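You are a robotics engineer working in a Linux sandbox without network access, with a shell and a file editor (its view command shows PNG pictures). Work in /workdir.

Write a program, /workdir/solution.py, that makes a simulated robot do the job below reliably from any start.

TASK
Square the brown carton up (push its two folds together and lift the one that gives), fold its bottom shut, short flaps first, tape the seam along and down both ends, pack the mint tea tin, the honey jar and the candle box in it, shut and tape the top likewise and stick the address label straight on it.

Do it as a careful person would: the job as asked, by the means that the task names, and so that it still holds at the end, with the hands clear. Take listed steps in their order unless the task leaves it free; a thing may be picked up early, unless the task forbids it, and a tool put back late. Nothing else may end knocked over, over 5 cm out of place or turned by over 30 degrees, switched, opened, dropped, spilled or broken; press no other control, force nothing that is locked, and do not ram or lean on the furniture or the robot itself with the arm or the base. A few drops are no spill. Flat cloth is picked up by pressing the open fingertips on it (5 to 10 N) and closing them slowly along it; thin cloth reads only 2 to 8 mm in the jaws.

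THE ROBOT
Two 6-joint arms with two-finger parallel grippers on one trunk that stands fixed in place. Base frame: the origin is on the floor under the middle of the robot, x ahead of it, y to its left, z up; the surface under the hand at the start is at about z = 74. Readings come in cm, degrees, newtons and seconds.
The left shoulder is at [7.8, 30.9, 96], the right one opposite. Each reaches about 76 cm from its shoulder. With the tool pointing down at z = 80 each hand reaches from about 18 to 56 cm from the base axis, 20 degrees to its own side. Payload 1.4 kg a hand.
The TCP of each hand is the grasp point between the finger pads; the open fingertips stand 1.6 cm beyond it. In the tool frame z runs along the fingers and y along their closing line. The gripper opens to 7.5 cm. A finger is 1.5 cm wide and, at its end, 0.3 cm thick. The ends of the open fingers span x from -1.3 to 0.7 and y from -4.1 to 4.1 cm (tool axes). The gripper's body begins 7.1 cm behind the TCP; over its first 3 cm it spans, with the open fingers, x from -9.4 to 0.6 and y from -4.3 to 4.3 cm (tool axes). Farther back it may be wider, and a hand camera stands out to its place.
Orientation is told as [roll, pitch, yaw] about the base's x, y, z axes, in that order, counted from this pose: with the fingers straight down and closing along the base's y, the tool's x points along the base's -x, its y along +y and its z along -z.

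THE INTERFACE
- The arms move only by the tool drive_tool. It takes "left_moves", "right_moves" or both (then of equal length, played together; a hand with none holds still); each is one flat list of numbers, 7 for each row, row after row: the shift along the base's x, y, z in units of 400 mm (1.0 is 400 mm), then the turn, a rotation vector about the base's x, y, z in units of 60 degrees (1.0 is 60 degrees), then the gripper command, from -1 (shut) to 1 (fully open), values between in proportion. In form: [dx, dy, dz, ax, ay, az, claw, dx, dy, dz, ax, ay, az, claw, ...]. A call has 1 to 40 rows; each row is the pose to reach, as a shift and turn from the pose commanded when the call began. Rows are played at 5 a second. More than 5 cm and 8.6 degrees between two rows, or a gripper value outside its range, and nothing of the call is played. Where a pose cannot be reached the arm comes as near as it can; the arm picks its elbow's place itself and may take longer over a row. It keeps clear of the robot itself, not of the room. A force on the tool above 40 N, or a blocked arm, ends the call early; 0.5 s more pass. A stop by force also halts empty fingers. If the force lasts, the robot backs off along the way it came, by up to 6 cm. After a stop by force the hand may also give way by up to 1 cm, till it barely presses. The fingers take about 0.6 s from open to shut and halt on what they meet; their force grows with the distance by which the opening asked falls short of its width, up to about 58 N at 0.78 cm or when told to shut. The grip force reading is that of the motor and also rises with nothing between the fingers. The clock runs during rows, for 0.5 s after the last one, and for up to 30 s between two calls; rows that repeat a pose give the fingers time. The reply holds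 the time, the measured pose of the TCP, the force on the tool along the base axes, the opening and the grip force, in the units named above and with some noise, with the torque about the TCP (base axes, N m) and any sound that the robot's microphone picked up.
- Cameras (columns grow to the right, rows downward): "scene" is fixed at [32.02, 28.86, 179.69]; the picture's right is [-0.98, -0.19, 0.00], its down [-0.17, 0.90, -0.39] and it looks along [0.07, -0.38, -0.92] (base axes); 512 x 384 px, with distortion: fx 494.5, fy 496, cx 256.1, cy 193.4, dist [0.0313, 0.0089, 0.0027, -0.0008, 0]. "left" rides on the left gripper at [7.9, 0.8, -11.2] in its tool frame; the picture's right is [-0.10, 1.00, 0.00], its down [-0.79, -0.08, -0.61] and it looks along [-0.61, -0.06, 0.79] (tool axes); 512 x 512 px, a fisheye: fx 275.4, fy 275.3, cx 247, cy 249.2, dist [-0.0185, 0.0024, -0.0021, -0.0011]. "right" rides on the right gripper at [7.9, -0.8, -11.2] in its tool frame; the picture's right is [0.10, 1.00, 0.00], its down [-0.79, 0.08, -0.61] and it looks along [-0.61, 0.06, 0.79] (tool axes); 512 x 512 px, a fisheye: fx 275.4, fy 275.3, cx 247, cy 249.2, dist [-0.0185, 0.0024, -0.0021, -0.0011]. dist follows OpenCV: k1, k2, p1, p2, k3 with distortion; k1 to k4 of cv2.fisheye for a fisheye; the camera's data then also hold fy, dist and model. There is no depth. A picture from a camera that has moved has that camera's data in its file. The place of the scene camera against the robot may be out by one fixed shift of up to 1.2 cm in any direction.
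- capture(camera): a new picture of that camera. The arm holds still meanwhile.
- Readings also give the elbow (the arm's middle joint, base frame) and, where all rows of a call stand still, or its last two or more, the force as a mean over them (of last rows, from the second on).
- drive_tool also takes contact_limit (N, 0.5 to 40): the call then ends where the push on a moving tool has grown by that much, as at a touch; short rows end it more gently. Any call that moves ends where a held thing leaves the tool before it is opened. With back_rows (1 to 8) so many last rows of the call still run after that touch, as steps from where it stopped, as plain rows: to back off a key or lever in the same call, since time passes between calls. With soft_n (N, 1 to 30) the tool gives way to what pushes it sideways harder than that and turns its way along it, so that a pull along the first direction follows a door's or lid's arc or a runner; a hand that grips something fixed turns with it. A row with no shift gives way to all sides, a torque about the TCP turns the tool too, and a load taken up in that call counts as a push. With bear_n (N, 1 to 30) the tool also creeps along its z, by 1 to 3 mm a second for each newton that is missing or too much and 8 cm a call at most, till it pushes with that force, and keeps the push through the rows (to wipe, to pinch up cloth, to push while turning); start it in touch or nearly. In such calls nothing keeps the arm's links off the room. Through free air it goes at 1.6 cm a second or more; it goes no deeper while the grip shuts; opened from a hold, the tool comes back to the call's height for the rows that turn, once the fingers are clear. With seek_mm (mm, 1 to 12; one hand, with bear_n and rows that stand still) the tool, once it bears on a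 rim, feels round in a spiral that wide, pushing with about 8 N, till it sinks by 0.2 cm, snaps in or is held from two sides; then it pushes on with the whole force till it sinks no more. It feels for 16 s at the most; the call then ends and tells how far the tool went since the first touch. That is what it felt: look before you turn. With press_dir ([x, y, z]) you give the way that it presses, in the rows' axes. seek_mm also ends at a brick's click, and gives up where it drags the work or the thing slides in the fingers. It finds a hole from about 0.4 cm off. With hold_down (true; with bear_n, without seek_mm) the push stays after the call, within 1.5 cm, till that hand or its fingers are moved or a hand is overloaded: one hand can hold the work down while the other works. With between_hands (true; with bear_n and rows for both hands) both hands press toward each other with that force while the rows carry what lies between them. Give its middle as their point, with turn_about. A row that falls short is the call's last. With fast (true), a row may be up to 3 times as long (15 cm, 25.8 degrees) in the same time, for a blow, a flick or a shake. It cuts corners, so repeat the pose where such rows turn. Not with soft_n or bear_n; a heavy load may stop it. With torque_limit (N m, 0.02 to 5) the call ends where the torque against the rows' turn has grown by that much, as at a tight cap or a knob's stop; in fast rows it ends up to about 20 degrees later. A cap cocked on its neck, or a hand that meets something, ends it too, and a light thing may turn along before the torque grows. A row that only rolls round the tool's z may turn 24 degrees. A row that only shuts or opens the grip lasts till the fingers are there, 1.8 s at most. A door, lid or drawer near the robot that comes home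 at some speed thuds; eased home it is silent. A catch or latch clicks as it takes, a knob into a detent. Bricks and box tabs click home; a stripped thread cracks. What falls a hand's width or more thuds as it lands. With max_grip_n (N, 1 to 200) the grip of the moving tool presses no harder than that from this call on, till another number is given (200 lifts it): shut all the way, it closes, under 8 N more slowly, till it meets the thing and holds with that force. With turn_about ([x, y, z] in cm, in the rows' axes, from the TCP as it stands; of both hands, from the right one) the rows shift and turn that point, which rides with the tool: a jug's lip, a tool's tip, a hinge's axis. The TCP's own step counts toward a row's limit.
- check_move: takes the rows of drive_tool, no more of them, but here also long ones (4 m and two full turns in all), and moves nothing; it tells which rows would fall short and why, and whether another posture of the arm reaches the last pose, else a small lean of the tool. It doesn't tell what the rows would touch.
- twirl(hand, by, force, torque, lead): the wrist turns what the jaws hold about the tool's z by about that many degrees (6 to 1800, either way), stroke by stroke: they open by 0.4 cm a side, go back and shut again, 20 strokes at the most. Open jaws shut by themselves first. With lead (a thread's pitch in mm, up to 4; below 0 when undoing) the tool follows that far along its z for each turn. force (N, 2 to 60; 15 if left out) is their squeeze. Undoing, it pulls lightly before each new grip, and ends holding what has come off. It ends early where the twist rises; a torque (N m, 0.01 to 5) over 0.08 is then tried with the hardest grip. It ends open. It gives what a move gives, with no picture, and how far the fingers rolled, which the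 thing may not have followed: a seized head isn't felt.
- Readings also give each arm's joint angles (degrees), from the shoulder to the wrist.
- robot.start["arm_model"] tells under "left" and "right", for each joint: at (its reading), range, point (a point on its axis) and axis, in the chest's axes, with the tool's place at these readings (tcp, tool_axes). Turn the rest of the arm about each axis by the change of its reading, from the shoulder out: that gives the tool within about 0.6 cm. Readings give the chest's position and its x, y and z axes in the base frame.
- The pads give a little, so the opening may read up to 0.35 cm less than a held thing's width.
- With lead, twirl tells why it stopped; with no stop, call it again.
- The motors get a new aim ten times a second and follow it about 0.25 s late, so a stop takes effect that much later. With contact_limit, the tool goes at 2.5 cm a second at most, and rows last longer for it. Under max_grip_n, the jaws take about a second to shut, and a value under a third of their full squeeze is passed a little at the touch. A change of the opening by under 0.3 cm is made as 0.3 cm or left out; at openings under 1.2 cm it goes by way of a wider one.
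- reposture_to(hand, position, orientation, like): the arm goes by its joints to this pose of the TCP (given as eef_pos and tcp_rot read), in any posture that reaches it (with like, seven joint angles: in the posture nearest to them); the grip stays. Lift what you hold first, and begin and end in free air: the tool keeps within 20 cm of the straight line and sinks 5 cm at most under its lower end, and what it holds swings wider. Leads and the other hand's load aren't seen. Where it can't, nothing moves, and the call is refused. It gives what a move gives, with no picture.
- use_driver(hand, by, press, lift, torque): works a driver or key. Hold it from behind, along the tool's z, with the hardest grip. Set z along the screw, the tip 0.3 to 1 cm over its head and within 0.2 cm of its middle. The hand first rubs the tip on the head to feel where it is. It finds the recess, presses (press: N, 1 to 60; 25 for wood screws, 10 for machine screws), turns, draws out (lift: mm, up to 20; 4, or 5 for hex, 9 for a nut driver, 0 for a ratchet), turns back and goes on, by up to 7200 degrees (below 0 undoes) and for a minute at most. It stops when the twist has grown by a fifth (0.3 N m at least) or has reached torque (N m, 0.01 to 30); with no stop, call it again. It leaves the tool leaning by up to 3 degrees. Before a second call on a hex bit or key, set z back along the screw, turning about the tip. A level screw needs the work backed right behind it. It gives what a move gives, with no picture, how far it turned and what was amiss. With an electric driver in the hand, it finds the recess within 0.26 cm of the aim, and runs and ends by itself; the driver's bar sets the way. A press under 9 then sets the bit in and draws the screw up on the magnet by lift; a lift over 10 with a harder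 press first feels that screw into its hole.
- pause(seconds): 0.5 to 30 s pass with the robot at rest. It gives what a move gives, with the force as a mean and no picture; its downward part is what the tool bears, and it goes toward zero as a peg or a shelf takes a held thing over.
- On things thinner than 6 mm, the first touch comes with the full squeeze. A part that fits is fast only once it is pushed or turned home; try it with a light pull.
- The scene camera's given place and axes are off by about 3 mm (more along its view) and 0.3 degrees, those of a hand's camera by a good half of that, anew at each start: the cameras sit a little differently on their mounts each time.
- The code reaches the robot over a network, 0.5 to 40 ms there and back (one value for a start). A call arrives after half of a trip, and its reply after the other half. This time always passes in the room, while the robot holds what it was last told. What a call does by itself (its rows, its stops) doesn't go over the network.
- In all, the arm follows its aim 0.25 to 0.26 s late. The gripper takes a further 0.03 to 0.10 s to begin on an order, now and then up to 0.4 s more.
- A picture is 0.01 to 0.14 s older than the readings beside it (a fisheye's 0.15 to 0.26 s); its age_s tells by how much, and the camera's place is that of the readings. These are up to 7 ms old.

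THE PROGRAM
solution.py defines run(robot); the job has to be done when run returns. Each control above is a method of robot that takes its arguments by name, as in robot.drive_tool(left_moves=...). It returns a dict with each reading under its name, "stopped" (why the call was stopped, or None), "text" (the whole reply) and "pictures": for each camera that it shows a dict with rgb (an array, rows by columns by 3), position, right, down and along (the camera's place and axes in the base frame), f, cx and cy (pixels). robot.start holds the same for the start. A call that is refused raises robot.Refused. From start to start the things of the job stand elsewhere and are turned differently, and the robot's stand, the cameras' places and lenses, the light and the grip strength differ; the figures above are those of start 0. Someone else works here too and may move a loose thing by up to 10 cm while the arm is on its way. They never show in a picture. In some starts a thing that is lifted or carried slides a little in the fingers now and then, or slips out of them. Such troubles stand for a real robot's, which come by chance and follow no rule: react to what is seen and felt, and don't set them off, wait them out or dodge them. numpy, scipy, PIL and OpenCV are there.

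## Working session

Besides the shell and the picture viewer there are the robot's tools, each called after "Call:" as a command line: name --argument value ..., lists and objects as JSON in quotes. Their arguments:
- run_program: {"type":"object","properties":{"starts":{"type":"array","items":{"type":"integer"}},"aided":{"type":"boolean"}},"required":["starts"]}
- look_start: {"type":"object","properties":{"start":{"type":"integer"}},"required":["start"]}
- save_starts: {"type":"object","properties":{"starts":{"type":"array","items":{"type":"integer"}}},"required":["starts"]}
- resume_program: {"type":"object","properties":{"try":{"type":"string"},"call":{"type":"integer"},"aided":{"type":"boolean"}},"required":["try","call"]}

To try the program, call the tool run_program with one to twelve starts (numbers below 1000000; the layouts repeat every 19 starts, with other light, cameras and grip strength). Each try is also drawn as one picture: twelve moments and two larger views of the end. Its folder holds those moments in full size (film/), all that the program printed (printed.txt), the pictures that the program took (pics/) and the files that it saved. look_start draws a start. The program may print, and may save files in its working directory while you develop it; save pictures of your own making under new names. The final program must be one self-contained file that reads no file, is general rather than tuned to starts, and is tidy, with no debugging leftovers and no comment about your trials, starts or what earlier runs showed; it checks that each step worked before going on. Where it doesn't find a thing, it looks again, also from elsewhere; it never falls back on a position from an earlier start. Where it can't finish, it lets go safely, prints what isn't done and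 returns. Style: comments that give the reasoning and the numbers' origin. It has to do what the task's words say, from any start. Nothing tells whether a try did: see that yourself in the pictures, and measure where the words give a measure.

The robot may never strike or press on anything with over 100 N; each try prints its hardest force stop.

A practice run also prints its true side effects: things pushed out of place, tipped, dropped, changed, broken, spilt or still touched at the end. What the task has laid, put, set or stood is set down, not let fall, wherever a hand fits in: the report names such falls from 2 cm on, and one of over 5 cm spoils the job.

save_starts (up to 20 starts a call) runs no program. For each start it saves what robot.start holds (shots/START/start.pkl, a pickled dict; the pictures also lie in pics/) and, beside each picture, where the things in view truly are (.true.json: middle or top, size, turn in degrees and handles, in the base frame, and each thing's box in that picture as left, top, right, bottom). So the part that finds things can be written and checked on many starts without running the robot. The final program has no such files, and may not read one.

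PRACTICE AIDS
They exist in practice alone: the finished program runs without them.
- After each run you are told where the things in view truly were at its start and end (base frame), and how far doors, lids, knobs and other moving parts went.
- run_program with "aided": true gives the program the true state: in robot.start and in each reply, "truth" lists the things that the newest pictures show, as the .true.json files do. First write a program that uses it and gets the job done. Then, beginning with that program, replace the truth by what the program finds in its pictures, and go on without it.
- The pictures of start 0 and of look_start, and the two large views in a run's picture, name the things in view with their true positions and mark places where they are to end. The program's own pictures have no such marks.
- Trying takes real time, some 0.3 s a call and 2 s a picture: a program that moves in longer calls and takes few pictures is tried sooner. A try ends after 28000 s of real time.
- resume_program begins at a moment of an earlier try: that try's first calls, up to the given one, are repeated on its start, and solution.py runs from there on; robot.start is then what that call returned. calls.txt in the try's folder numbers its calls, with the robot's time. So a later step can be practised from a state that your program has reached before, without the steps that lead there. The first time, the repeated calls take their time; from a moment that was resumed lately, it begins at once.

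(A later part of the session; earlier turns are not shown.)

```bash
cd /workdir && cat p/j_flaps.py p/n_run.py
```

```text
# ---------------------------------------------------------------- the flaps

def rest_angle(held):
    """Where a flap comes to rest after it has been held at this angle for some seconds, as measured."""
    return 0.62 * held - 3.5 * np.sign(held)


def push_flaps(bench, jobs, push, holding=None, avoid=None):
    """Pushes flaps round their hinges with the fingertips, which stay there. Returns their ways back.

    jobs: {arm: (flap, angle, offset along its hinge)}. holding: the force with which the other hand presses the carton down,
    or 0 if it grips it. avoid: {arm: more boxes to keep clear of at the end}.
    """
    rig, carton, radius = bench.rig, bench.carton, FLAP - 1.3
    way = {arm: np.sign(to - getattr(carton, name)) for arm, (name, to, _) in jobs.items()}

    def angle(arm, share):
        name, to, _ = jobs[arm]
        return np.interp(share, (0, 1), (getattr(carton, name) - 18 * way[arm], to))

    def moved(arm, share):
        return max(0, (angle(arm, share) - getattr(carton, jobs[arm][0])) * way[arm])

    def state(share):
        return replace(carton, **{name: getattr(carton, name) + moved(arm, share) * way[arm] for arm, (name, _, _) in jobs.items()})

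    def point(arm, share):
        name, _, offset = jobs[arm]
        hinge, out, fold = carton.flap(name, angle(arm, share))
        return hinge + out * radius - fold * 0.4 * way[arm] + unit(carton.wall(name)[1]) * offset

    def force(arm, share):
        return carton.flap(jobs[arm][0], angle(arm, share))[2] * way[arm] * push * min(1, moved(arm, share) / 15)

    def space_at(arm, share):
        return bench.space('carton').plus(work=state(share).boxes() + (avoid or {}).get(arm, []) * (share == 1))

    span = max(abs(angle(arm, 1) - angle(arm, 0)) for arm in jobs)
    keys = np.linspace(0, 1, 2 + int(span / 40)).tolist()
    poses = plan_tips(rig, {arm: lambda share, arm=arm: point(arm, share) for arm in jobs}, keys, space_at)
    bring(rig, {arm: backed(poses[arm](0), 2.5) for arm in jobs}, bench.space(), 0)
    for arm in jobs:
        rig.settle(arm)
    # A finger that falls behind slides toward the hinge and shoves the carton away, so they go in short steps.
    shares = np.linspace(0, 1, int(span / 2.2))
    paths = {arm: [(*poses[arm](share), force(arm, share)) for share in shares] for arm in jobs}
    if holding is not None:
        paths[rig.other(arm)] = [(*rig.other(arm).goal, -force(arm, share) * (1, 1, 0) - holding * Z) for share in shares]
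    rig.follow(paths, steer=list(jobs if holding else paths))
    bench.note(state(1))
    ways_back = {}
    for arm, (name, to, _) in jobs.items():
        free = np.interp(rest_angle(to) * way[arm] - 15, (angle(arm, 0) * way[arm], to * way[arm]), (0, 1))
        ways_back[arm] = [poses[arm](share) for share in np.linspace(1, free, 8)]
    return ways_back


def let_flaps_go(bench, ways_back, names):
    """Waits until the creases have set, and takes the fingers back as the flaps spring after them."""
    bench.rig.robot.pause(seconds=8)
    for arm in ways_back:
        arm.trim = np.zeros(6)
    bench.rig.follow(ways_back)
    bench.note(replace(bench.carton, **{name: rest_angle(getattr(bench.carton, name)) for name in names}))
    for arm in ways_back:
        back_off(bench.rig, arm, bench.space(), 3)


def inspect(bench, names, *arms):
    """Looks at the carton and measures the angles of these flaps."""
    carton = bench.look(bench.carton, *arms, aim=True, skew=3)
    angles = {name: flap_angle(bench.views, carton, name, -75, 125) for name in names}
    print('  FLAPS', *[f'{k} {a:.0f} ({s:.2f})' for k, (a, s) in angles.items()], '| true', flaps_text())  # DEV
    return bench.note(replace(carton, **{name: angle for name, (angle, score) in angles.items() if score > 0.25}))


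def bend_until(bench, names, angle, push, done):
    """Bends opposite flaps until done(angles) says that they stand right. Both at once, so that the light carton stays put."""
    arms = bench.rig.arms if names == SHORT else bench.rig.arms[::-1]
    for tries_left in (3, 2, 1, 0):
        if done(vec(*[getattr(bench.carton, name) for name in names])).all():
            return
        if not tries_left:
            raise Trouble(f'the {" and ".join(names)} flaps do not stay as they are bent')
        let_flaps_go(bench, push_flaps(bench, {arm: (name, angle, 0) for arm, name in zip(arms, names)}, push), names)
        inspect(bench, names, *arms)


def spread_flaps(bench):
    """Bends the flaps outward, to make room for the hand."""
    if max(bench.carton.near, bench.carton.far) > -18:
        grips = FlapGrips(bench, LONG, dict(near=-60, far=-60), dict(near=-35, far=-35))
        grips.go(dict(near=-60, far=-60), hold=3, steer=bench.rig.arms)
        grips.let_go()
        inspect(bench, SHORT + LONG, *bench.rig.arms)
    bend_until(bench, LONG, -60, 5, lambda angles: angles < -18)
    bend_until(bench, SHORT, -60, 3, lambda angles: angles < -18)


def fold_short_top_flaps(bench):
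    """The goods keep the left flap from being bent far enough to stay, so the left hand holds it. Returns a function that lets go."""
    rig, left, right = bench.rig, bench.left, bench.right
    covering = [replace(bench.carton, near=angle).boxes()[6] for angle in (50, 70, 90)]
    back = push_flaps(bench, {left: ('left', 100, 3), right: ('right', 156, 2)}, 3.5, avoid={left: covering})
    rig.move(left, (*left.goal, -6 * Z))
    let_flaps_go(bench, {right: back[right]}, ['right'])
    if inspect(bench, ['right'], right).right < 87:
        let_flaps_go(bench, push_flaps(bench, {right: ('right', 162, 2)}, 3.5, holding=6), ['right'])
        if inspect(bench, ['right'], right).right < 85:
            raise Trouble('the right flap does not stay down')

    def let_go():
        left.trim = np.zeros(6)
        rig.move(left, backed(left.goal, 5))
        bench.note(replace(bench.carton, left=90))

    return let_go


def fold_shut(bench, fold_short_flaps):
    """Folds all four flaps. The long ones spring back halfway, and are pressed down as they are taped.

    fold_short_flaps(bench) leaves the left hand holding the carton, and returns a function that lets go.
    """
    rig, carton = bench.rig, inspect(bench, SHORT + LONG, *bench.rig.arms) if bench.failures else bench.carton
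    if min(carton.near, carton.far) > 35:
        return
    first, second = jobs = [(bench.right, ('near', 89, 3)), (bench.left, ('far', 89, -3))]
    let_go = holding = None
    if max(carton.near, carton.far) < 25:
        if min(carton.left, carton.right) < 87:
            bend_until(bench, LONG, -35, 4, lambda angles: angles < -3)
        let_go, holding = fold_short_flaps(bench), 6 if carton.under else 0
    elif carton.far > carton.near:
        second, first = jobs
    # The hand that has shut one long flap holds the carton down by it while the other is shut.
    back = push_flaps(bench, dict([first]), 5, holding)
    rig.move(first[0], (*first[0].goal, -12 * Z))
    if let_go:
        let_go()
    back.update(push_flaps(bench, dict([second]), 5, holding=12))
    let_flaps_go(bench, back, LONG)
    carton = inspect(bench, LONG, *rig.arms)
    if min(carton.near, carton.far) <= 35:
        raise Trouble('the long flaps do not stay as they are bent')
# ---------------------------------------------------------------- the job

def bottom_place(bench):
    # There has to be room for the carton to be sheared both ways, and behind it for it to be tipped over.
    room = [grid([-15, 15], [-5, 5], [3, 20]), grid([-11, -4, 4, 11], [14], [0.1]), grid([-11, -4, 4, 11], [19], [13])]
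    return work_place(bench, Carton(0, 0, 0), (38, -21, -56), (1.5, 3, 3), balls(np.vstack(room), 2))


def packing_place(bench):
    # The left hand can reach straight down only near its shoulder. The flaps are spread, but must leave it a way to the goods.
    room = [rectangle(0, 0, 0, LENGTH, WIDTH, 4), rectangle(0, 0, 8, LENGTH + 6, WIDTH + 6, 4)]
    return bench.best_place(Carton(0, 0, 0, under=90), (37, -13, -56), (1.5, 2, 4), balls(np.vstack(room)[:, 0], 3),
                            lambda places: 2 * np.maximum(norm(places[:, :2] - ARM_BASES[1][0][:2]) - 54, 0) ** 2)


def top_place(bench):
    room = rectangle(0, 0, 15, LENGTH + 8, WIDTH + 8, 4)[:, 0]
    return work_place(bench, Carton(0, 0, 0, under=90), (39, -16, -55), (1, 2, 2), balls(room, 4))


def square_up(bench):
    open_carton(bench)
    stand_up(bench, bottom_place(bench))
    set_square(bench)


def fold_short_bottom_flaps(bench):
    """They are bent far into the carton, so that they stay level and the long ones can pass over them."""
    bend_until(bench, SHORT, 156, 3.5, lambda angles: angles >= 87)
    return carry(bench, bottom_place(bench), [bench.left])


def fold_bottom(bench):
    if bench.carton.lying:
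        square_up(bench)
    fold_shut(bench, fold_short_bottom_flaps)


def turn_over(bench):
    tip_over(bench)
    stand_up(bench, packing_place(bench))


def open_top(bench):
    spread_flaps(bench)
    park(bench.rig, bench.right, bench.space())


def fold_top(bench):
    for good in GOODS:
        bench.things.pop(good.name, None)
    if max(bench.carton.near, bench.carton.far) < 25:
        slide(bench, top_place(bench))
    fold_shut(bench, fold_short_top_flaps)


def attempt(bench, step):
    """Runs a step. Each step starts from what it sees, so after a failure it can be run again."""
    for bench.failures in range(4):
        try:
            if bench.failures:
                withdraw(bench)
            if bench.doubts:
                bench.settle_doubt(skew=8)
            return step(bench)
        except Trouble as trouble:
            print('  !! RETRY', trouble, [f.name for f in traceback.extract_tb(trouble.__traceback__)][1:])  # DEV
            last = trouble
    raise last
```

```bash
cd /workdir && cat p/a_base.py p/b_robot.py p/c_plan.py
```

```text
"""Makes up a flat carton, packs three goods in it, tapes it shut and labels it.

The arms' readings are off by up to some centimetres, so the program first calibrates both arms from their cameras.
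After that every step goes the same way: look, plan the hands' postures against a box model of the room, move,
and look again to see whether it worked. Lengths are in cm, angles in degrees, forces in N.
"""
import math
from contextlib import suppress
from dataclasses import dataclass, replace

import cv2
import numpy as np
from scipy.spatial.transform import Rotation, Slerp


class Trouble(Exception):
    """A step could not be planned or did not work."""


class Stopped(Trouble):
    """The robot ended a move early."""


class Unreachable(Stopped):
    """The robot says that a move would fall short, so it has not been begun."""


# ---------------------------------------------------------------- geometry

X, Y, Z = np.eye(3)
TABLE = 74.0
RANDOM = np.random.default_rng(0)      # shared by all searches, so that a second attempt finds other postures


def vec(*values):
    return np.array(values, float)


def norm(v):
    return np.linalg.norm(v, axis=-1)


def unit(v):
    return v / norm(v)[..., None]


def dot(a, b):
    return (a * b).sum(-1)


def sin(degrees):
    return np.sin(np.radians(degrees))


def cos(degrees):
    return np.cos(np.radians(degrees))


def wrap(angle, period=360):
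    return (angle + period / 2) % period - period / 2


def about(axis, degrees):
    """Rotation matrices about the x, y or z axis (0, 1, 2), one for each angle given."""
    R = np.zeros(np.shape(degrees) + (3, 3))
    i, j = (axis + 1) % 3, (axis + 2) % 3
    R[..., axis, axis] = 1
    R[..., i, i] = R[..., j, j] = cos(degrees)
    R[..., j, i] = sin(degrees)
    R[..., i, j] = -R[..., j, i]
    return R


def rx(degrees):
    return about(0, degrees)


def ry(degrees):
    return about(1, degrees)


def rz(degrees):
    return about(2, degrees)


def turned(rotation_vector):
    return Rotation.from_rotvec(rotation_vector, degrees=True).as_matrix()


def rotvec(R):
    return Rotation.from_matrix(R).as_rotvec(degrees=True)


def apply(R, v):
    return (R @ v[..., None])[..., 0]


def frame(z, x):
    """The rotation with this z axis whose x axis is nearest to x."""
    z = unit(z)
    x = unit(x - z * (x @ z))
    return np.column_stack([x, np.cross(z, x), z])


def grid(*axes):
    return np.stack(np.meshgrid(*axes, indexing='ij'), -1).reshape(-1, len(axes)).astype(float)


def steps_between(a, b, step, turn):
    return max(1, math.ceil(max(norm(b[0] - a[0]) / step, norm(rotvec(b[1] @ a[1].T)) / turn)))


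def between(a, b, count):
    """Evenly spaced poses (position, rotation) after a, up to b."""
    w = rotvec(b[1] @ a[1].T)
    return [(a[0] + (b[0] - a[0]) * t, turned(w * t) @ a[1]) for t in np.arange(1, count + 1) / count]


def box(centre, size, R=np.eye(3)):
    return vec(*centre), R, vec(*size) / 2


def bar(a, b, width, across):
    return box((a + b) / 2, (width, width, norm(b - a) + width * 0.9), frame(b - a, across))


def box_distance(points, boxes):
    """Distance of each point to the nearest box, negative inside it."""
    points = points.astype(np.float32)
    least = np.full(points.shape[:-1], 99, np.float32)
    for centre, R, half in boxes:
        out = np.abs(points @ R.astype(np.float32) - (centre @ R).astype(np.float32)) - half.astype(np.float32)
        most = np.maximum(np.maximum(out[..., 0], out[..., 1]), out[..., 2])
        out = np.maximum(out, 0)
        least = np.minimum(least, np.where(most > 0, np.sqrt(np.einsum('...i,...i', out, out)), most))
    return least


def balls(points, radius):
    return np.c_[points, np.full(len(points), float(radius))]


def search(cost, low, high, tries=3000, rounds=5):
    """Least cost within bounds, by random tries that narrow round the best few. cost takes rows of parameters."""
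    low, high = vec(*low), vec(*high)
    x = RANDOM.uniform(low, high, (tries, len(low)))
    f = cost(x)
    for i in range(rounds):
        best = np.argsort(f)[:max(2, 24 >> i)]
        spread = np.minimum(high - low, 90) * 0.12 * 0.65 ** i
        new = np.clip(x[RANDOM.choice(best, 240)] + RANDOM.normal(0, spread, (240, len(low))), low, high)
        x, f = np.vstack([x[best], new]), np.r_[f[best], cost(new)]
    return x[f.argmin()], f.min()


# ---------------------------------------------------------------- kinematics

# Link lengths and joint ranges as robot.start["arm_model"] has them, for the six joints that move.
# side is +1 for the left arm and -1 for the right one, which is its mirror image.
UPPER_ARM, FOREARM, WRIST_LINK, ELBOW_BEND = 26.4, 25.22, 7.41, 13.76
WRIST = vec(-4.395, 0, -16.6)          # where the last two axes cross, in the tool frame
Q_MIN, Q_MAX = vec(-148, -88, 2, -88, 2, -118), vec(173, 118, 175, 88, 178, 118)
DOWN = np.diag([-1.0, 1.0, -1.0])      # the tool's axes at roll = pitch = yaw = 0
TIP = vec(-0.3, 0, 1.6)                # the middle of the fingers' ends, in the tool frame


def shoulder(side):
    return vec(6, 30 * side, 96)


def chain(side, q):
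    """Tool position and rotation for joint angles q, with a point on each joint's axis and that axis."""
    swing = rz(-side * q[..., 0])
    outward, across = swing[..., 0], swing[..., 1]

    def link(pitch, length):
        return length * (outward * sin(pitch)[..., None] + Z * cos(pitch)[..., None])

    pitch = q[..., 1:4].sum(-1)
    base = shoulder(side) + 0 * outward
    hinge = base + 2 * outward
    elbow = hinge + link(q[..., 1], UPPER_ARM)
    knuckle = elbow + link(q[..., 1] + q[..., 2] - ELBOW_BEND, FOREARM)
    wrist = knuckle + link(pitch, WRIST_LINK)
    last = swing @ ry(pitch)
    R = last @ rx(-side * (q[..., 4] - 90)) @ rz(-side * q[..., 5])
    axes = [-side * Z, across, across, across, -side * last[..., 0], -side * R[..., 2]]
    return wrist - R @ WRIST, R, [base, hinge, elbow, knuckle, wrist, wrist], axes


def forward(side, q):
    return chain(side, q)[:2]


def inverse(side, p, R):
    """Joint angles for tool poses, elbow up. Out of reach the elbow comes out straight."""
    wrist = p + R @ WRIST - shoulder(side)
    azimuth = np.degrees(np.arctan2(wrist[..., 1], wrist[..., 0]))
    swing, z = rz(azimuth), R[..., 2]
    pitch = (np.degrees(np.arctan2(dot(z, swing[..., 0]), z[..., 2])) + 30) % 360 - 30
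    q5 = 90 + side * np.degrees(np.arcsin(np.clip(dot(z, swing[..., 1]), -1, 1)))
    axis5 = (swing @ ry(pitch))[..., 0]
    q6 = side * np.degrees(np.arctan2(dot(axis5, R[..., 1]), dot(axis5, R[..., 0])))
    out = np.hypot(wrist[..., 0], wrist[..., 1]) - 2 - WRIST_LINK * sin(pitch)
    up = wrist[..., 2] - WRIST_LINK * cos(pitch)
    bend = np.degrees(np.arccos(np.clip((out ** 2 + up ** 2 - UPPER_ARM ** 2 - FOREARM ** 2) / (2 * UPPER_ARM * FOREARM), -1, 1)))
    q2 = np.degrees(np.arctan2(out, up) - np.arctan2(FOREARM * sin(bend), UPPER_ARM + FOREARM * cos(bend)))
    q3 = bend + ELBOW_BEND
    return np.stack([-side * azimuth, q2, q3, pitch - q2 - q3, q5, q6], -1)


def weight_torques(q):
    """What the arm's own weight puts on each joint, in N m."""
    pitch = q[..., 1:4].sum(-1)
    wrist = (0.8 + 0.44 * sin(q[..., 4])) * sin(pitch)
    elbow = wrist + 5.07 * sin(q[..., 1] + q[..., 2] - ELBOW_BEND)
    return np.stack([0 * pitch, elbow + 8.1 * sin(q[..., 1]), elbow, wrist, -0.44 * cos(pitch) * cos(q[..., 4]), 0 * pitch], -1)


def tip_at(point, R):
    """The tool pose that puts the fingertips at this point."""
    return point - R @ TIP, R
# ---------------------------------------------------------------- arms

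# The joints are springs. These stiffnesses (N m/rad) and the friction in Arm.lead are fitted to the difference
# between commanded and measured joint angles; the gears' give (degrees per N m) and play to the cameras' places.
STIFFNESS = vec(80, 80, 80, 10, 10, 10)
GIVE = vec(0, 0.045, 0.08, 0.53, 0.9, 0)
PLAY = vec(0.14, 0.04, 0, 0.04, 0.08, 0.17)
TRIM_LIMIT = vec(4, 4, 4, 12, 12, 8)      # degrees of extra lead, about 12 N at the fingertips
NO_FORCE = np.zeros(3)


class Arm:
    """One arm. Joint angles are always those that it reports; poses are where the tool truly is."""

    def __init__(self, name, reply):
        self.name, self.side = name, 1 if name == 'left' else -1
        self.offsets, self.shift = np.zeros(6), np.zeros(3)       # of the joints' zeros and of the whole arm
        self.eye_shift, self.eye_turn = np.zeros(3), np.eye(3)    # of the camera on its mount
        self.let_go()
        self.read(reply)
        self.rest()
        self.grip = self.gap

    def let_go(self):
        self.cargo = None                 # what it carries, as it last stood, and the tool's pose in that thing's frame
        self.held = np.zeros((0, 4))      # balls (x, y, z, radius) that fill what it carries, in the tool frame
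        self.load = (0, np.zeros(3))      # that thing's weight and centre of mass

    def read(self, reply):
        angles = Rotation.from_euler('xyz', reply[self.name + '_tcp_rot'], degrees=True)
        self.reading = vec(*reply[self.name + '_eef_pos']), angles.as_matrix() @ DOWN
        # Both are rounded, so their mean is finer than either. The third of the seven joints never moves.
        self.q = (inverse(self.side, *self.reading) + np.delete(reply[self.name + '_joint angles'], 2)) / 2
        self.gap = reply[self.name + '_finger_gap']

    def rest(self):
        """Takes the place where the arm stands as its aim, as the robot does after a stop."""
        self.command, self.aim = self.reading, self.q.copy()
        self.heading, self.trim = np.zeros(6), np.zeros(6)

    def true(self, q):
        return q + self.offsets + GIVE * weight_torques(q + self.offsets)

    def pose_at(self, q):
        p, R = forward(self.side, self.true(q))
        return p + self.shift, R

    @property
    def pose(self):
        return self.pose_at(self.q)

    @property
    def goal(self):
        return self.pose_at(self.aim)

    @property
    def tip(self):
        p, R = self.pose
        return p + R @ TIP

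    @property
    def lag(self):
        """How far the fingertips stand from their aim: the surest sign of contact on these soft arms."""
        p, R = self.goal
        return self.tip - p - R @ TIP

    def margin(self, q):
        """Degrees to the nearest joint limit, which binds the true and the reported angle, or to a stretched elbow."""
        low, high = q + np.minimum(self.offsets, 0), q + np.maximum(self.offsets, 0)
        return np.minimum(np.minimum(low - Q_MIN, Q_MAX - high).min(-1) - 1.5, low[..., 2] - 34)

    def solve(self, p, R):
        q = inverse(self.side, p - self.shift, R)
        q = q - GIVE * weight_torques(q) - self.offsets
        return q, self.margin(q)

    def lead(self, q, heading, push):
        """How far the command must lie beyond q for the arm to get there and push with this force (and torque)."""
        p, R, joints, axes = chain(self.side, q + self.offsets)

        def torques(point, force):
            return vec(*[np.cross(point - joint, force) @ axis for joint, axis in zip(joints, axes)]) / 100

        wanted = torques(p, push[:3]) + torques(p + R @ self.load[1], Z * self.load[0])
        if len(push) == 6:
            wanted += np.array(axes) @ push[3:] / 100
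        # Friction grows with the weight that a joint bears.
        borne = weight_torques(q + self.offsets)
        friction = vec(0.3, 0.25, 0.3, 0.5, 0.58, 0.55) + vec(0, 0.11, 0.11, 0.4, 1.2, 0) * abs(borne)
        return np.degrees(wanted / STIFFNESS) + heading * friction + vec(0, 0, -0.2, 0, 0, 0) + self.trim


class Rig:
    """The robot's controls in terms of true poses and of forces."""

    def __init__(self, robot):
        self.robot = robot
        self.left, self.right = self.arms = Arm('left', robot.start), Arm('right', robot.start)
        self.scene_shift, self.scene_turn = np.zeros(3), np.eye(3)
        self.heard = ''

    def other(self, arm):
        return self.right if arm is self.left else self.left

    def capture(self, name):
        return Camera(name, self.robot.capture(camera=name)['pictures'][name], self)

    def play(self, rows, **options):
        """Runs {arm: [(joint angles, force), ...]}, all lists equally long."""
        commands = {}
        for arm, own in rows.items():
            before, heading, commands[arm] = arm.aim, arm.heading, []
            for q, push in own:
                # Friction turns round as soon as a joint has gone a tenth of a degree the other way.
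                heading = np.clip(heading + (q - before) / 0.1, -1, 1)
                ahead = np.clip(q + arm.lead(q, heading, push), Q_MIN + 0.3, Q_MAX - 0.3)
                commands[arm].append((forward(arm.side, ahead), q, heading))
                before = q
        # The lead may stretch a row beyond the 5 cm and 8.6 degrees that are allowed.
        sequence, last = [], {arm: arm.command for arm in rows}
        for row in zip(*commands.values()):
            row = dict(zip(rows, row))
            count = max(steps_between(last[arm], row[arm][0], 4.9, 8.4) for arm in rows)
            parts = {arm: between(last[arm], row[arm][0], count) for arm in rows}
            sequence += [{arm: (parts[arm][i], *row[arm][1:]) for arm in rows} for i in range(count)]
            last = {arm: row[arm][0] for arm in rows}
        while sequence:
            # A call has up to 40 rows. Its turns count from its start, and would flip round at 180 degrees.
            turns = [max(norm(rotvec(row[arm][0][1] @ arm.command[1].T)) for arm in rows) for row in sequence[:40]]
            count = next((i for i, turn in enumerate(turns) if turn > 165), 40)
            self.drive(sequence[:count], options)
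            sequence = sequence[count:]

    def drive(self, part, options):
        moves = {}
        for arm in part[0]:
            p0, R0 = arm.command
            poses = [row[arm][0] for row in part]
            moves[arm.name + '_moves'] = [float(v) for p, R in poses
                                          for v in (*(p - p0) / 40, *rotvec(R @ R0.T) / 60, arm.grip / 3.75 - 1)]
        try:
            # A row that falls short would leave the commanded pose unknown, so the robot is asked first.
            answer = self.robot.check_move(**moves)['text']
            if 'fall short' in answer:
                raise Unreachable(answer)
            reply = self.robot.drive_tool(**moves, **options)
        except self.robot.Refused as refusal:
            raise Stopped(str(refusal))
        for arm in self.arms:
            arm.read(reply)
        lines = reply['text'].split('\n')
        self.heard = ' '.join(line for line in lines if line.startswith('heard'))
        why = reply['stopped'] or ' '.join(line for line in lines if 'out of reach' in line)
        for arm in part[0]:
            arm.command, arm.aim, arm.heading = part[-1][arm]
            if why:
                arm.rest()
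        if why:
            raise Stopped(why)
< truncated lines 382-496 >
...8.4))
BODY = [PLATFORM, box((-4.6, 0, 115), (7, 7, 60)), box((-3, 0, 146), (20, 26, 16))]
ARM_BASES = [box((6, y, 93.5), (10, 10, 11)) for y in (-30, 30)]
TABLE_TOP = box((60, 0, TABLE - 5), (90, 200, 10))
EYE = vec(7.9, 0.8, -11.2)             # the left hand's camera in its tool frame; the right one's is mirrored

# Tool rotations to choose from: every 10 degrees of lean, and every 15 degrees about the fingers.
ROTATIONS = np.array([rz(way) @ ry(-lean) @ rz(roll - way) @ DOWN for lean in range(0, 100, 10)
                      for way in np.arange(0, 360, 360 / max(1, round(30 * sin(lean)))) for roll in range(0, 360, 15)])


def hand_balls(side, gap):
    """Balls (x, y, z, radius) that outline the hand in the tool frame.

    A finger is a wedge: from its end it thickens by 21 degrees on the outside and widens by 55 degrees toward -x.
    """
    rows, half = [], gap / 2
    for back in (0, 1, 2, 3.2, 4.5, 5.9):
        thick, wide = 0.3 + 0.39 * back, 1.1 + 1.45 * back
        rows += [(x, y, 1.6 - back, 0) for x in np.linspace(0.3, 0.3 - wide, 2 + int(back / 2)) for y in (-half - thick, half + thick)]
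        r, cores = (0.9 * thick, [0]) if gap < 1 else (thick / 2, [-half - thick / 2, half + thick / 2])
        rows += [(x, y, 1.6 - back, r) for x in np.linspace(0.3 - r, 0.3 - wide + 1.8 * r, 3) for y in cores if back]
    rails = ((-5.3, max(3.6, half + 1.9)), (-7.5, 3.5))
    rows += [(x, y, z, 0.8) for x in np.linspace(-8.7, -0.3, 5) for z, wide in rails for y in np.linspace(-wide, wide, 5)]
    rows += [(-4.4, 0, z, 3.0) for z in (-10, -12.5, -15, -17.5)]
    rows += [(8.6, 0.8 * side, -12.1, 1.9), (5.2, 0.5 * side, -12, 1.1), (2, 0.3 * side, -11.6, 1.1)]
    return np.array(rows)


def forearm_start(joints, axes):
    """The forearm is cranked: it starts beside the elbow."""
    d = joints[3] - joints[2]
    return joints[3] - (d * cos(ELBOW_BEND) + np.cross(axes[1], d) * sin(ELBOW_BEND)) * cos(ELBOW_BEND)


def wrist_motor(joints, axes):
    """The fifth joint's motor stands out along its axis."""
    return joints[4] + 6.5 * unit(np.cross(joints[4] - joints[3], axes[1]))


def arm_balls(side, q, hand):
    """Centres, for each row of q, and radii of the hand's balls and of 13 more along the arm, the upper arm's last."""
    p, R, joints, axes = chain(side, q)
    crank = forearm_start(joints, axes)
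    links = [wrist_motor(joints, axes), joints[4], joints[3]]
    links += [joints[3] + (crank - joints[3]) * t for t in (0.17, 0.34, 0.5, 0.67, 0.84)]
    links += [joints[2] + (joints[1] - joints[2]) * t for t in (0.2, 0.4, 0.6)] + [joints[2], crank]
    centres = np.concatenate([p[:, None] + hand[:, :3] @ R.transpose(0, 2, 1), np.stack(links, 1)], 1)
    return centres, np.r_[hand[:, 3], 3.6, 3.8, 4.6, 4.8, [4.2] * 7, 6, 6]


def link_boxes(side, q, gap, shift=0):
    p, R, joints, axes = chain(side, q)
    crank, motor = forearm_start(joints, axes), wrist_motor(joints, axes)
    hand = (((-1.5, 0, 0.1), (4, gap + 2, 3)), ((-3.5, 0, -3), (8, gap + 5, 3)), ((-4.5, 0, -6.4), (10, max(9, gap + 5.7), 4)),
            ((-4.4, 0, -14), (6, 6, 10)), ((6, 0.8 * side, -12), (8, 3.5, 3.5)))
    boxes = [box(p + R @ vec(*centre), size, R) for centre, size in hand]
    boxes += [bar(joints[3], joints[4], 6.5, axes[1]), bar(joints[4], motor, 6.4, axes[1]), bar(crank, joints[3], 8, axes[1]),
              bar(joints[1], joints[2], 7.5, axes[1]), box((joints[2] + crank) / 2, (10, 10, 15), frame(crank - joints[2], axes[1]))]
    return [(centre + shift, axes, half) for centre, axes, half in boxes]


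@dataclass
class Space:
    """What an arm has to keep clear of."""
    things: list
    work: list = ()        # what the fingertips are to touch: the nearer to them, the less room is asked for
    guarded: list = ()     # the other arm as the robot believes it to stand, which its own guard goes by

    def plus(self, things=(), work=()):
        return Space([*self.things, *things], [*self.work, *work], self.guarded)

    def beside(self, arm, q=None, gap=None):
        """The same with this arm standing in it."""
        q, gap = arm.aim if q is None else q, arm.grip if gap is None else gap
        p, R = arm.pose_at(q)
        held = [box(p + R @ ball[:3], [1.8 * ball[3]] * 3, R) for ball in arm.held]
        return Space([*self.things, *link_boxes(arm.side, arm.true(q), gap, arm.shift), *held], self.work,
                     [*self.guarded, *link_boxes(arm.side, q, gap)])


def clearance(arm, q, gap, space):
    """The least distance between the arm and the things in space, for each row of q."""
    q, bare = np.atleast_2d(q), hand_balls(arm.side, gap)
    hand = np.vstack([bare, arm.held])
    centres, radii = arm_balls(arm.side, arm.true(q), hand)
    centres += arm.shift
    room = box_distance(centres, space.things) - radii
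    if len(space.work):
        far = np.r_[norm(np.c_[hand[:, 0], abs(hand[:, 1]) - gap / 2, hand[:, 2]] - TIP), [30] * 13]
        near = box_distance(centres, space.work) - radii + 0.3 * (far < 3)
        room = np.minimum(room, np.where(far < 1.5, 9, near * np.maximum(1, 10 / np.maximum(far, 1))))
    centres, radii = arm_balls(arm.side, q, bare)
    # check_move shows that the guard steps in at up to 1.5 cm from the other arm and 0.7 cm from the body.
    guard = (box_distance(centres, space.guarded) - radii).min(1) - 1.5
    body = (box_distance(centres[:, :-5], BODY + ARM_BASES) - radii[:-5]).min(1) - 0.7
    return np.minimum(room.min(1), np.minimum(guard, body))


def strain(margin, room=2.0):
    """Cost of a posture: nothing with 12 degrees to the joints' limits and 2 cm of room."""
    return np.where(margin < 1, 999, np.maximum(2 - margin / 6, 0) ** 2 + 9 * np.maximum(2 - room, 0) ** 2)


def posture_cost(arm, p, R, gap, space, wish=0, room=2.0, keep=300):
    """The cost of each pose, on top of wish. Clearance is dear, so all but the most promising are ruled out."""
    q, margin = arm.solve(p, R)
    cost = strain(margin) + wish
    best = np.argsort(cost)[:keep]
    total = cost + 999
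    total[best] = cost[best] + 9 * np.maximum(room - clearance(arm, q[best], gap, space), 0) ** 2
    if len(q) == 1: print('      m %.0f c %.1f' % (margin[0], clearance(arm, q, gap, space)[0]), end='')  # DEV
    return total


def thread(arm, stages, gap=0, stiff=1.0, keep=400):
    """Picks one pose of each stage (positions, rotations, costs, space) so that all fit and the joints move little.

    Returns the poses and their total cost.
    """
    layers = []
    for positions, rotations, costs, space in stages:
        positions = np.broadcast_to(positions, (len(rotations), 3))
        q, margin = arm.solve(positions, rotations)
        costs = costs + 0 * margin
        ok = np.flatnonzero(margin >= 1)
        if not len(ok):
            raise Trouble(f'the {arm.name} arm cannot reach {positions[0].round()}')
        # Clearance is dear, so it is reckoned for a random share of the candidates when there are very many.
        ok = ok[np.argsort(strain(margin[ok]) + costs[ok] + RANDOM.uniform(0, 2, len(ok)))[:4 * keep]]
        cost = strain(margin[ok], clearance(arm, q[ok], gap, space)) + costs[ok]
        best = np.argsort(cost)[:keep]
        ok, cost, back = ok[best], cost[best], None
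        if layers:
            q0, cost0 = layers[-1][2:4]
            ways = cost0 + stiff * (dot(q[ok], q[ok])[:, None] + dot(q0, q0) - 2 * q[ok] @ q0.T) / 900
            back, cost = ways.argmin(1), cost + ways.min(1)
        layers.append((positions[ok], rotations[ok], q[ok], cost, back))
    k = layers[-1][3].argmin()
    total, poses = layers[-1][3][k], []
    for positions, rotations, _, _, back in layers[::-1]:
        poses.append((positions[k], rotations[k]))
        k = None if back is None else back[k]
    return poses[::-1], total


def blend(keys, rotations):
    """A function that interpolates the rotations given at these values of its argument."""
    if len(keys) == 1:
        return lambda key: rotations[0]
    order = np.argsort(keys)
    slerp = Slerp(vec(*keys)[order], Rotation.from_matrix(np.array(rotations)[order]))
    return lambda key: slerp(np.clip(key, min(keys), max(keys))).as_matrix()


def plan_tips(rig, paths, keys, space_at, choices=None, gap=0, stiff=3.0):
    """Chooses how the hands stand while their fingertips follow {arm: function of a key}.

    choices: {arm: function of a key that gives the rotations to choose from}. Returns {arm: function from a key to a pose}.
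    """
    chosen = {}
    for arm in list(paths) * len(paths):      # two hands take turns, each making way for the other
        other, stages = rig.other(arm), []
        for i, key in enumerate(keys):
            point, space = paths[arm](key), space_at(arm, key)
            if other in chosen:
                space = space.beside(other, other.solve(*chosen[other][i])[0], gap)
            elif other in paths:
                way = unit(unit((paths[other](key) - point) * (1, 1, 0)) + 0.7 * other.side * Y)
                space = space.plus([box((paths[other](key) + point) / 2 + 19 * way, (40, 60, 60), frame(Z, way))])
            else:
                space = space.beside(other)
            rotations = choices[arm](key) if choices else ROTATIONS
            stages.append((point - rotations @ TIP, rotations, 0, space))
        chosen[arm], cost = thread(arm, stages, gap, stiff)
        print('  tips', arm.name, 'cost %.0f' % cost, [np.round(R[:, 2], 2).tolist() for _, R in (chosen[arm][0], chosen[arm][-1])])  # DEV

    def poses(arm):
        rotation = blend(keys, [R for _, R in chosen[arm]])
        return lambda key: tip_at(paths[arm](key), rotation(key))

    return {arm: poses(arm) for arm in paths}


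def backed(pose, by):
    """The pose drawn back along the fingers."""
    return pose[0] - pose[1][..., 2] * by, pose[1]


def raised(pose, by):
    return pose[0] + Z * by, pose[1]


def joint_line(side, q0, q1, step, turn):
    """Postures on the straight line in joint space, no farther apart than this at the tool."""
    p, R = forward(side, q0 + np.linspace(0, 1, 9)[:, None] * (q1 - q0))
    longest = max(norm(np.diff(p, axis=0)).max() / step, norm(rotvec(R[1:] @ R[:-1].transpose(0, 2, 1))).max() / turn)
    count = max(1, math.ceil(8 * longest))
    return q0 + np.arange(1, count + 1)[:, None] / count * (q1 - q0)


def find_path(arm, q0, q1, gap, space, upright, room):
    """Postures to pass on the way to q1, found by growing a tree of free lines from each end until they meet.

    upright: a direction in the tool frame that is to stay within 40 degrees of up.
    """
    ends = np.array([q0, q1])
    end_room, end_places = clearance(arm, ends, gap, space), forward(arm.side, ends)[0]
    if end_room[1] < -1:
        raise Trouble(f'there is no room for the {arm.name} arm')

    def advance(a, b):
        """The postures on the line from a to b as far as it is free, and whether that is all of it."""
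        q = joint_line(arm.side, a, b, 1.5, 4)
        # Where an end lies close to something, the room asked for grows with the distance from that end.
        needed = np.minimum((end_room - 0.25 + 0.15 * norm(forward(arm.side, q)[0][:, None] - end_places)).min(1), room)
        level = np.full(len(q), True) if upright is None else (arm.pose_at(q)[1] @ upright)[:, 2] > cos(40)
        for i in range(0, len(q), 12):
            free = level[i:i + 12] & (clearance(arm, q[i:i + 12], gap, space) >= needed[i:i + 12])
            if not free.all():
                return q[:i + free.argmin()], False
        return q, True

    def grow(tree, q):
        """A tree is a list of paths from its end. Extends the path that comes nearest to q."""
        path = min(tree, key=lambda path: norm((path[-1] - q) * (2, 2, 2, 1, 1, 0.5)))
        line, there = advance(path[-1], q)
        if there or len(line) > 1:
            tree.append(path + [line[-1 if there else -2]])
        return there

    trees = [[q0]], [[q1]]
    met = grow(trees[0], q1)
    trees[1].append([q1, q1])
    for i in range(1200):
        if met:
            break
        own, other = trees[i % 2], trees[1 - i % 2]
        p, R = arm.pose_at(own[RANDOM.integers(len(own))][-1])
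        spread = RANDOM.uniform(0.5, 4)
        via, margin = arm.solve(p + spread * (RANDOM.normal(0, 2, 3) + Z * RANDOM.uniform(0, 4) - R[:, 2] * RANDOM.uniform(0, 3)),
                                turned(RANDOM.normal(0, 7 * spread, 3)) @ R)
        count = len(own)
        if margin > 2 and abs(via[4] - 90) < 80:
            grow(own, via)
        met = len(own) > count and grow(other, own[-1][-1])
    if not met:
        raise Trouble(f'no free way for the {arm.name} arm')
    rest, path = trees[0][-1][1:] + trees[1][-1][-2::-1], [q0]
    while rest:
        k = next((k for k in range(len(rest) - 1, 0, -1) if advance(path[-1], rest[k])[1]), 0)
        path, rest = path + [rest[k]], rest[k + 1:]
    return path[1:]


def travel(rig, arm, pose, space, gap=None, upright=None, hold=1):
    """Takes an arm through free air to a pose."""
    q, margin = arm.solve(*pose)
    if margin < -1:
        raise Trouble(f'the {arm.name} arm cannot reach {pose[0].round()}')
    arm.grip, arm.trim = arm.grip if gap is None else gap, np.zeros(6)
    for room in (2, 3.5, 5):
        path = find_path(arm, arm.aim, q, max(arm.grip, arm.gap), space.beside(rig.other(arm)), upright, room)
        postures = np.vstack([joint_line(arm.side, a, b, 3.5, 7) for a, b in zip([arm.aim] + path, path)] + [q] * hold)
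        try:
            return rig.play({arm: [(posture, NO_FORCE) for posture in postures]})
        except Unreachable:
            if room == 5:
                raise


def back_off(rig, arm, space, far=6):
    """Frees a hand that may be touching something, by the short straight move that gains the most room."""
    space = space.beside(rig.other(arm))
    if clearance(arm, arm.q, arm.grip, space) < 3:
        p, R = arm.pose
        ways = unit(RANDOM.normal(0, 0.7, (120, 3)) - R[:, 2] + Z / 2)
        postures = [np.clip(arm.solve(p + ways * far * share, np.tile(R, (120, 1, 1)))[0], Q_MIN + 3, Q_MAX - 3) for share in (0.15, 0.4, 0.7, 1)]
        best = np.argmax(sum(clearance(arm, q, arm.grip, space) - 99 * (arm.margin(q) < -9) for q in postures) - 4 * ways @ R[:, 2])
        rig.play({arm: [(arm.q, NO_FORCE)] + [(q[best], NO_FORCE) for q in postures]})


def bring(rig, poses, space, gap, hold=1):
    """Takes each arm in {arm: pose} there. If the second still stands in the way of the first, it goes aside."""
    first, *others = poses
    for other in others:
        if clearance(first, first.solve(*poses[first])[0], gap, Space([]).beside(other)) < 4:
            park(rig, other, space)
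    for arm, pose in poses.items():
        travel(rig, arm, pose, space, gap, hold=hold)


def park(rig, arm, space):
    """Takes an arm out to its own side, high over the table and out of the other's way."""
    travel(rig, arm, arm.pose_at(vec(-35, -10, 98, 72, 90, 0)), space, gap=0)
```

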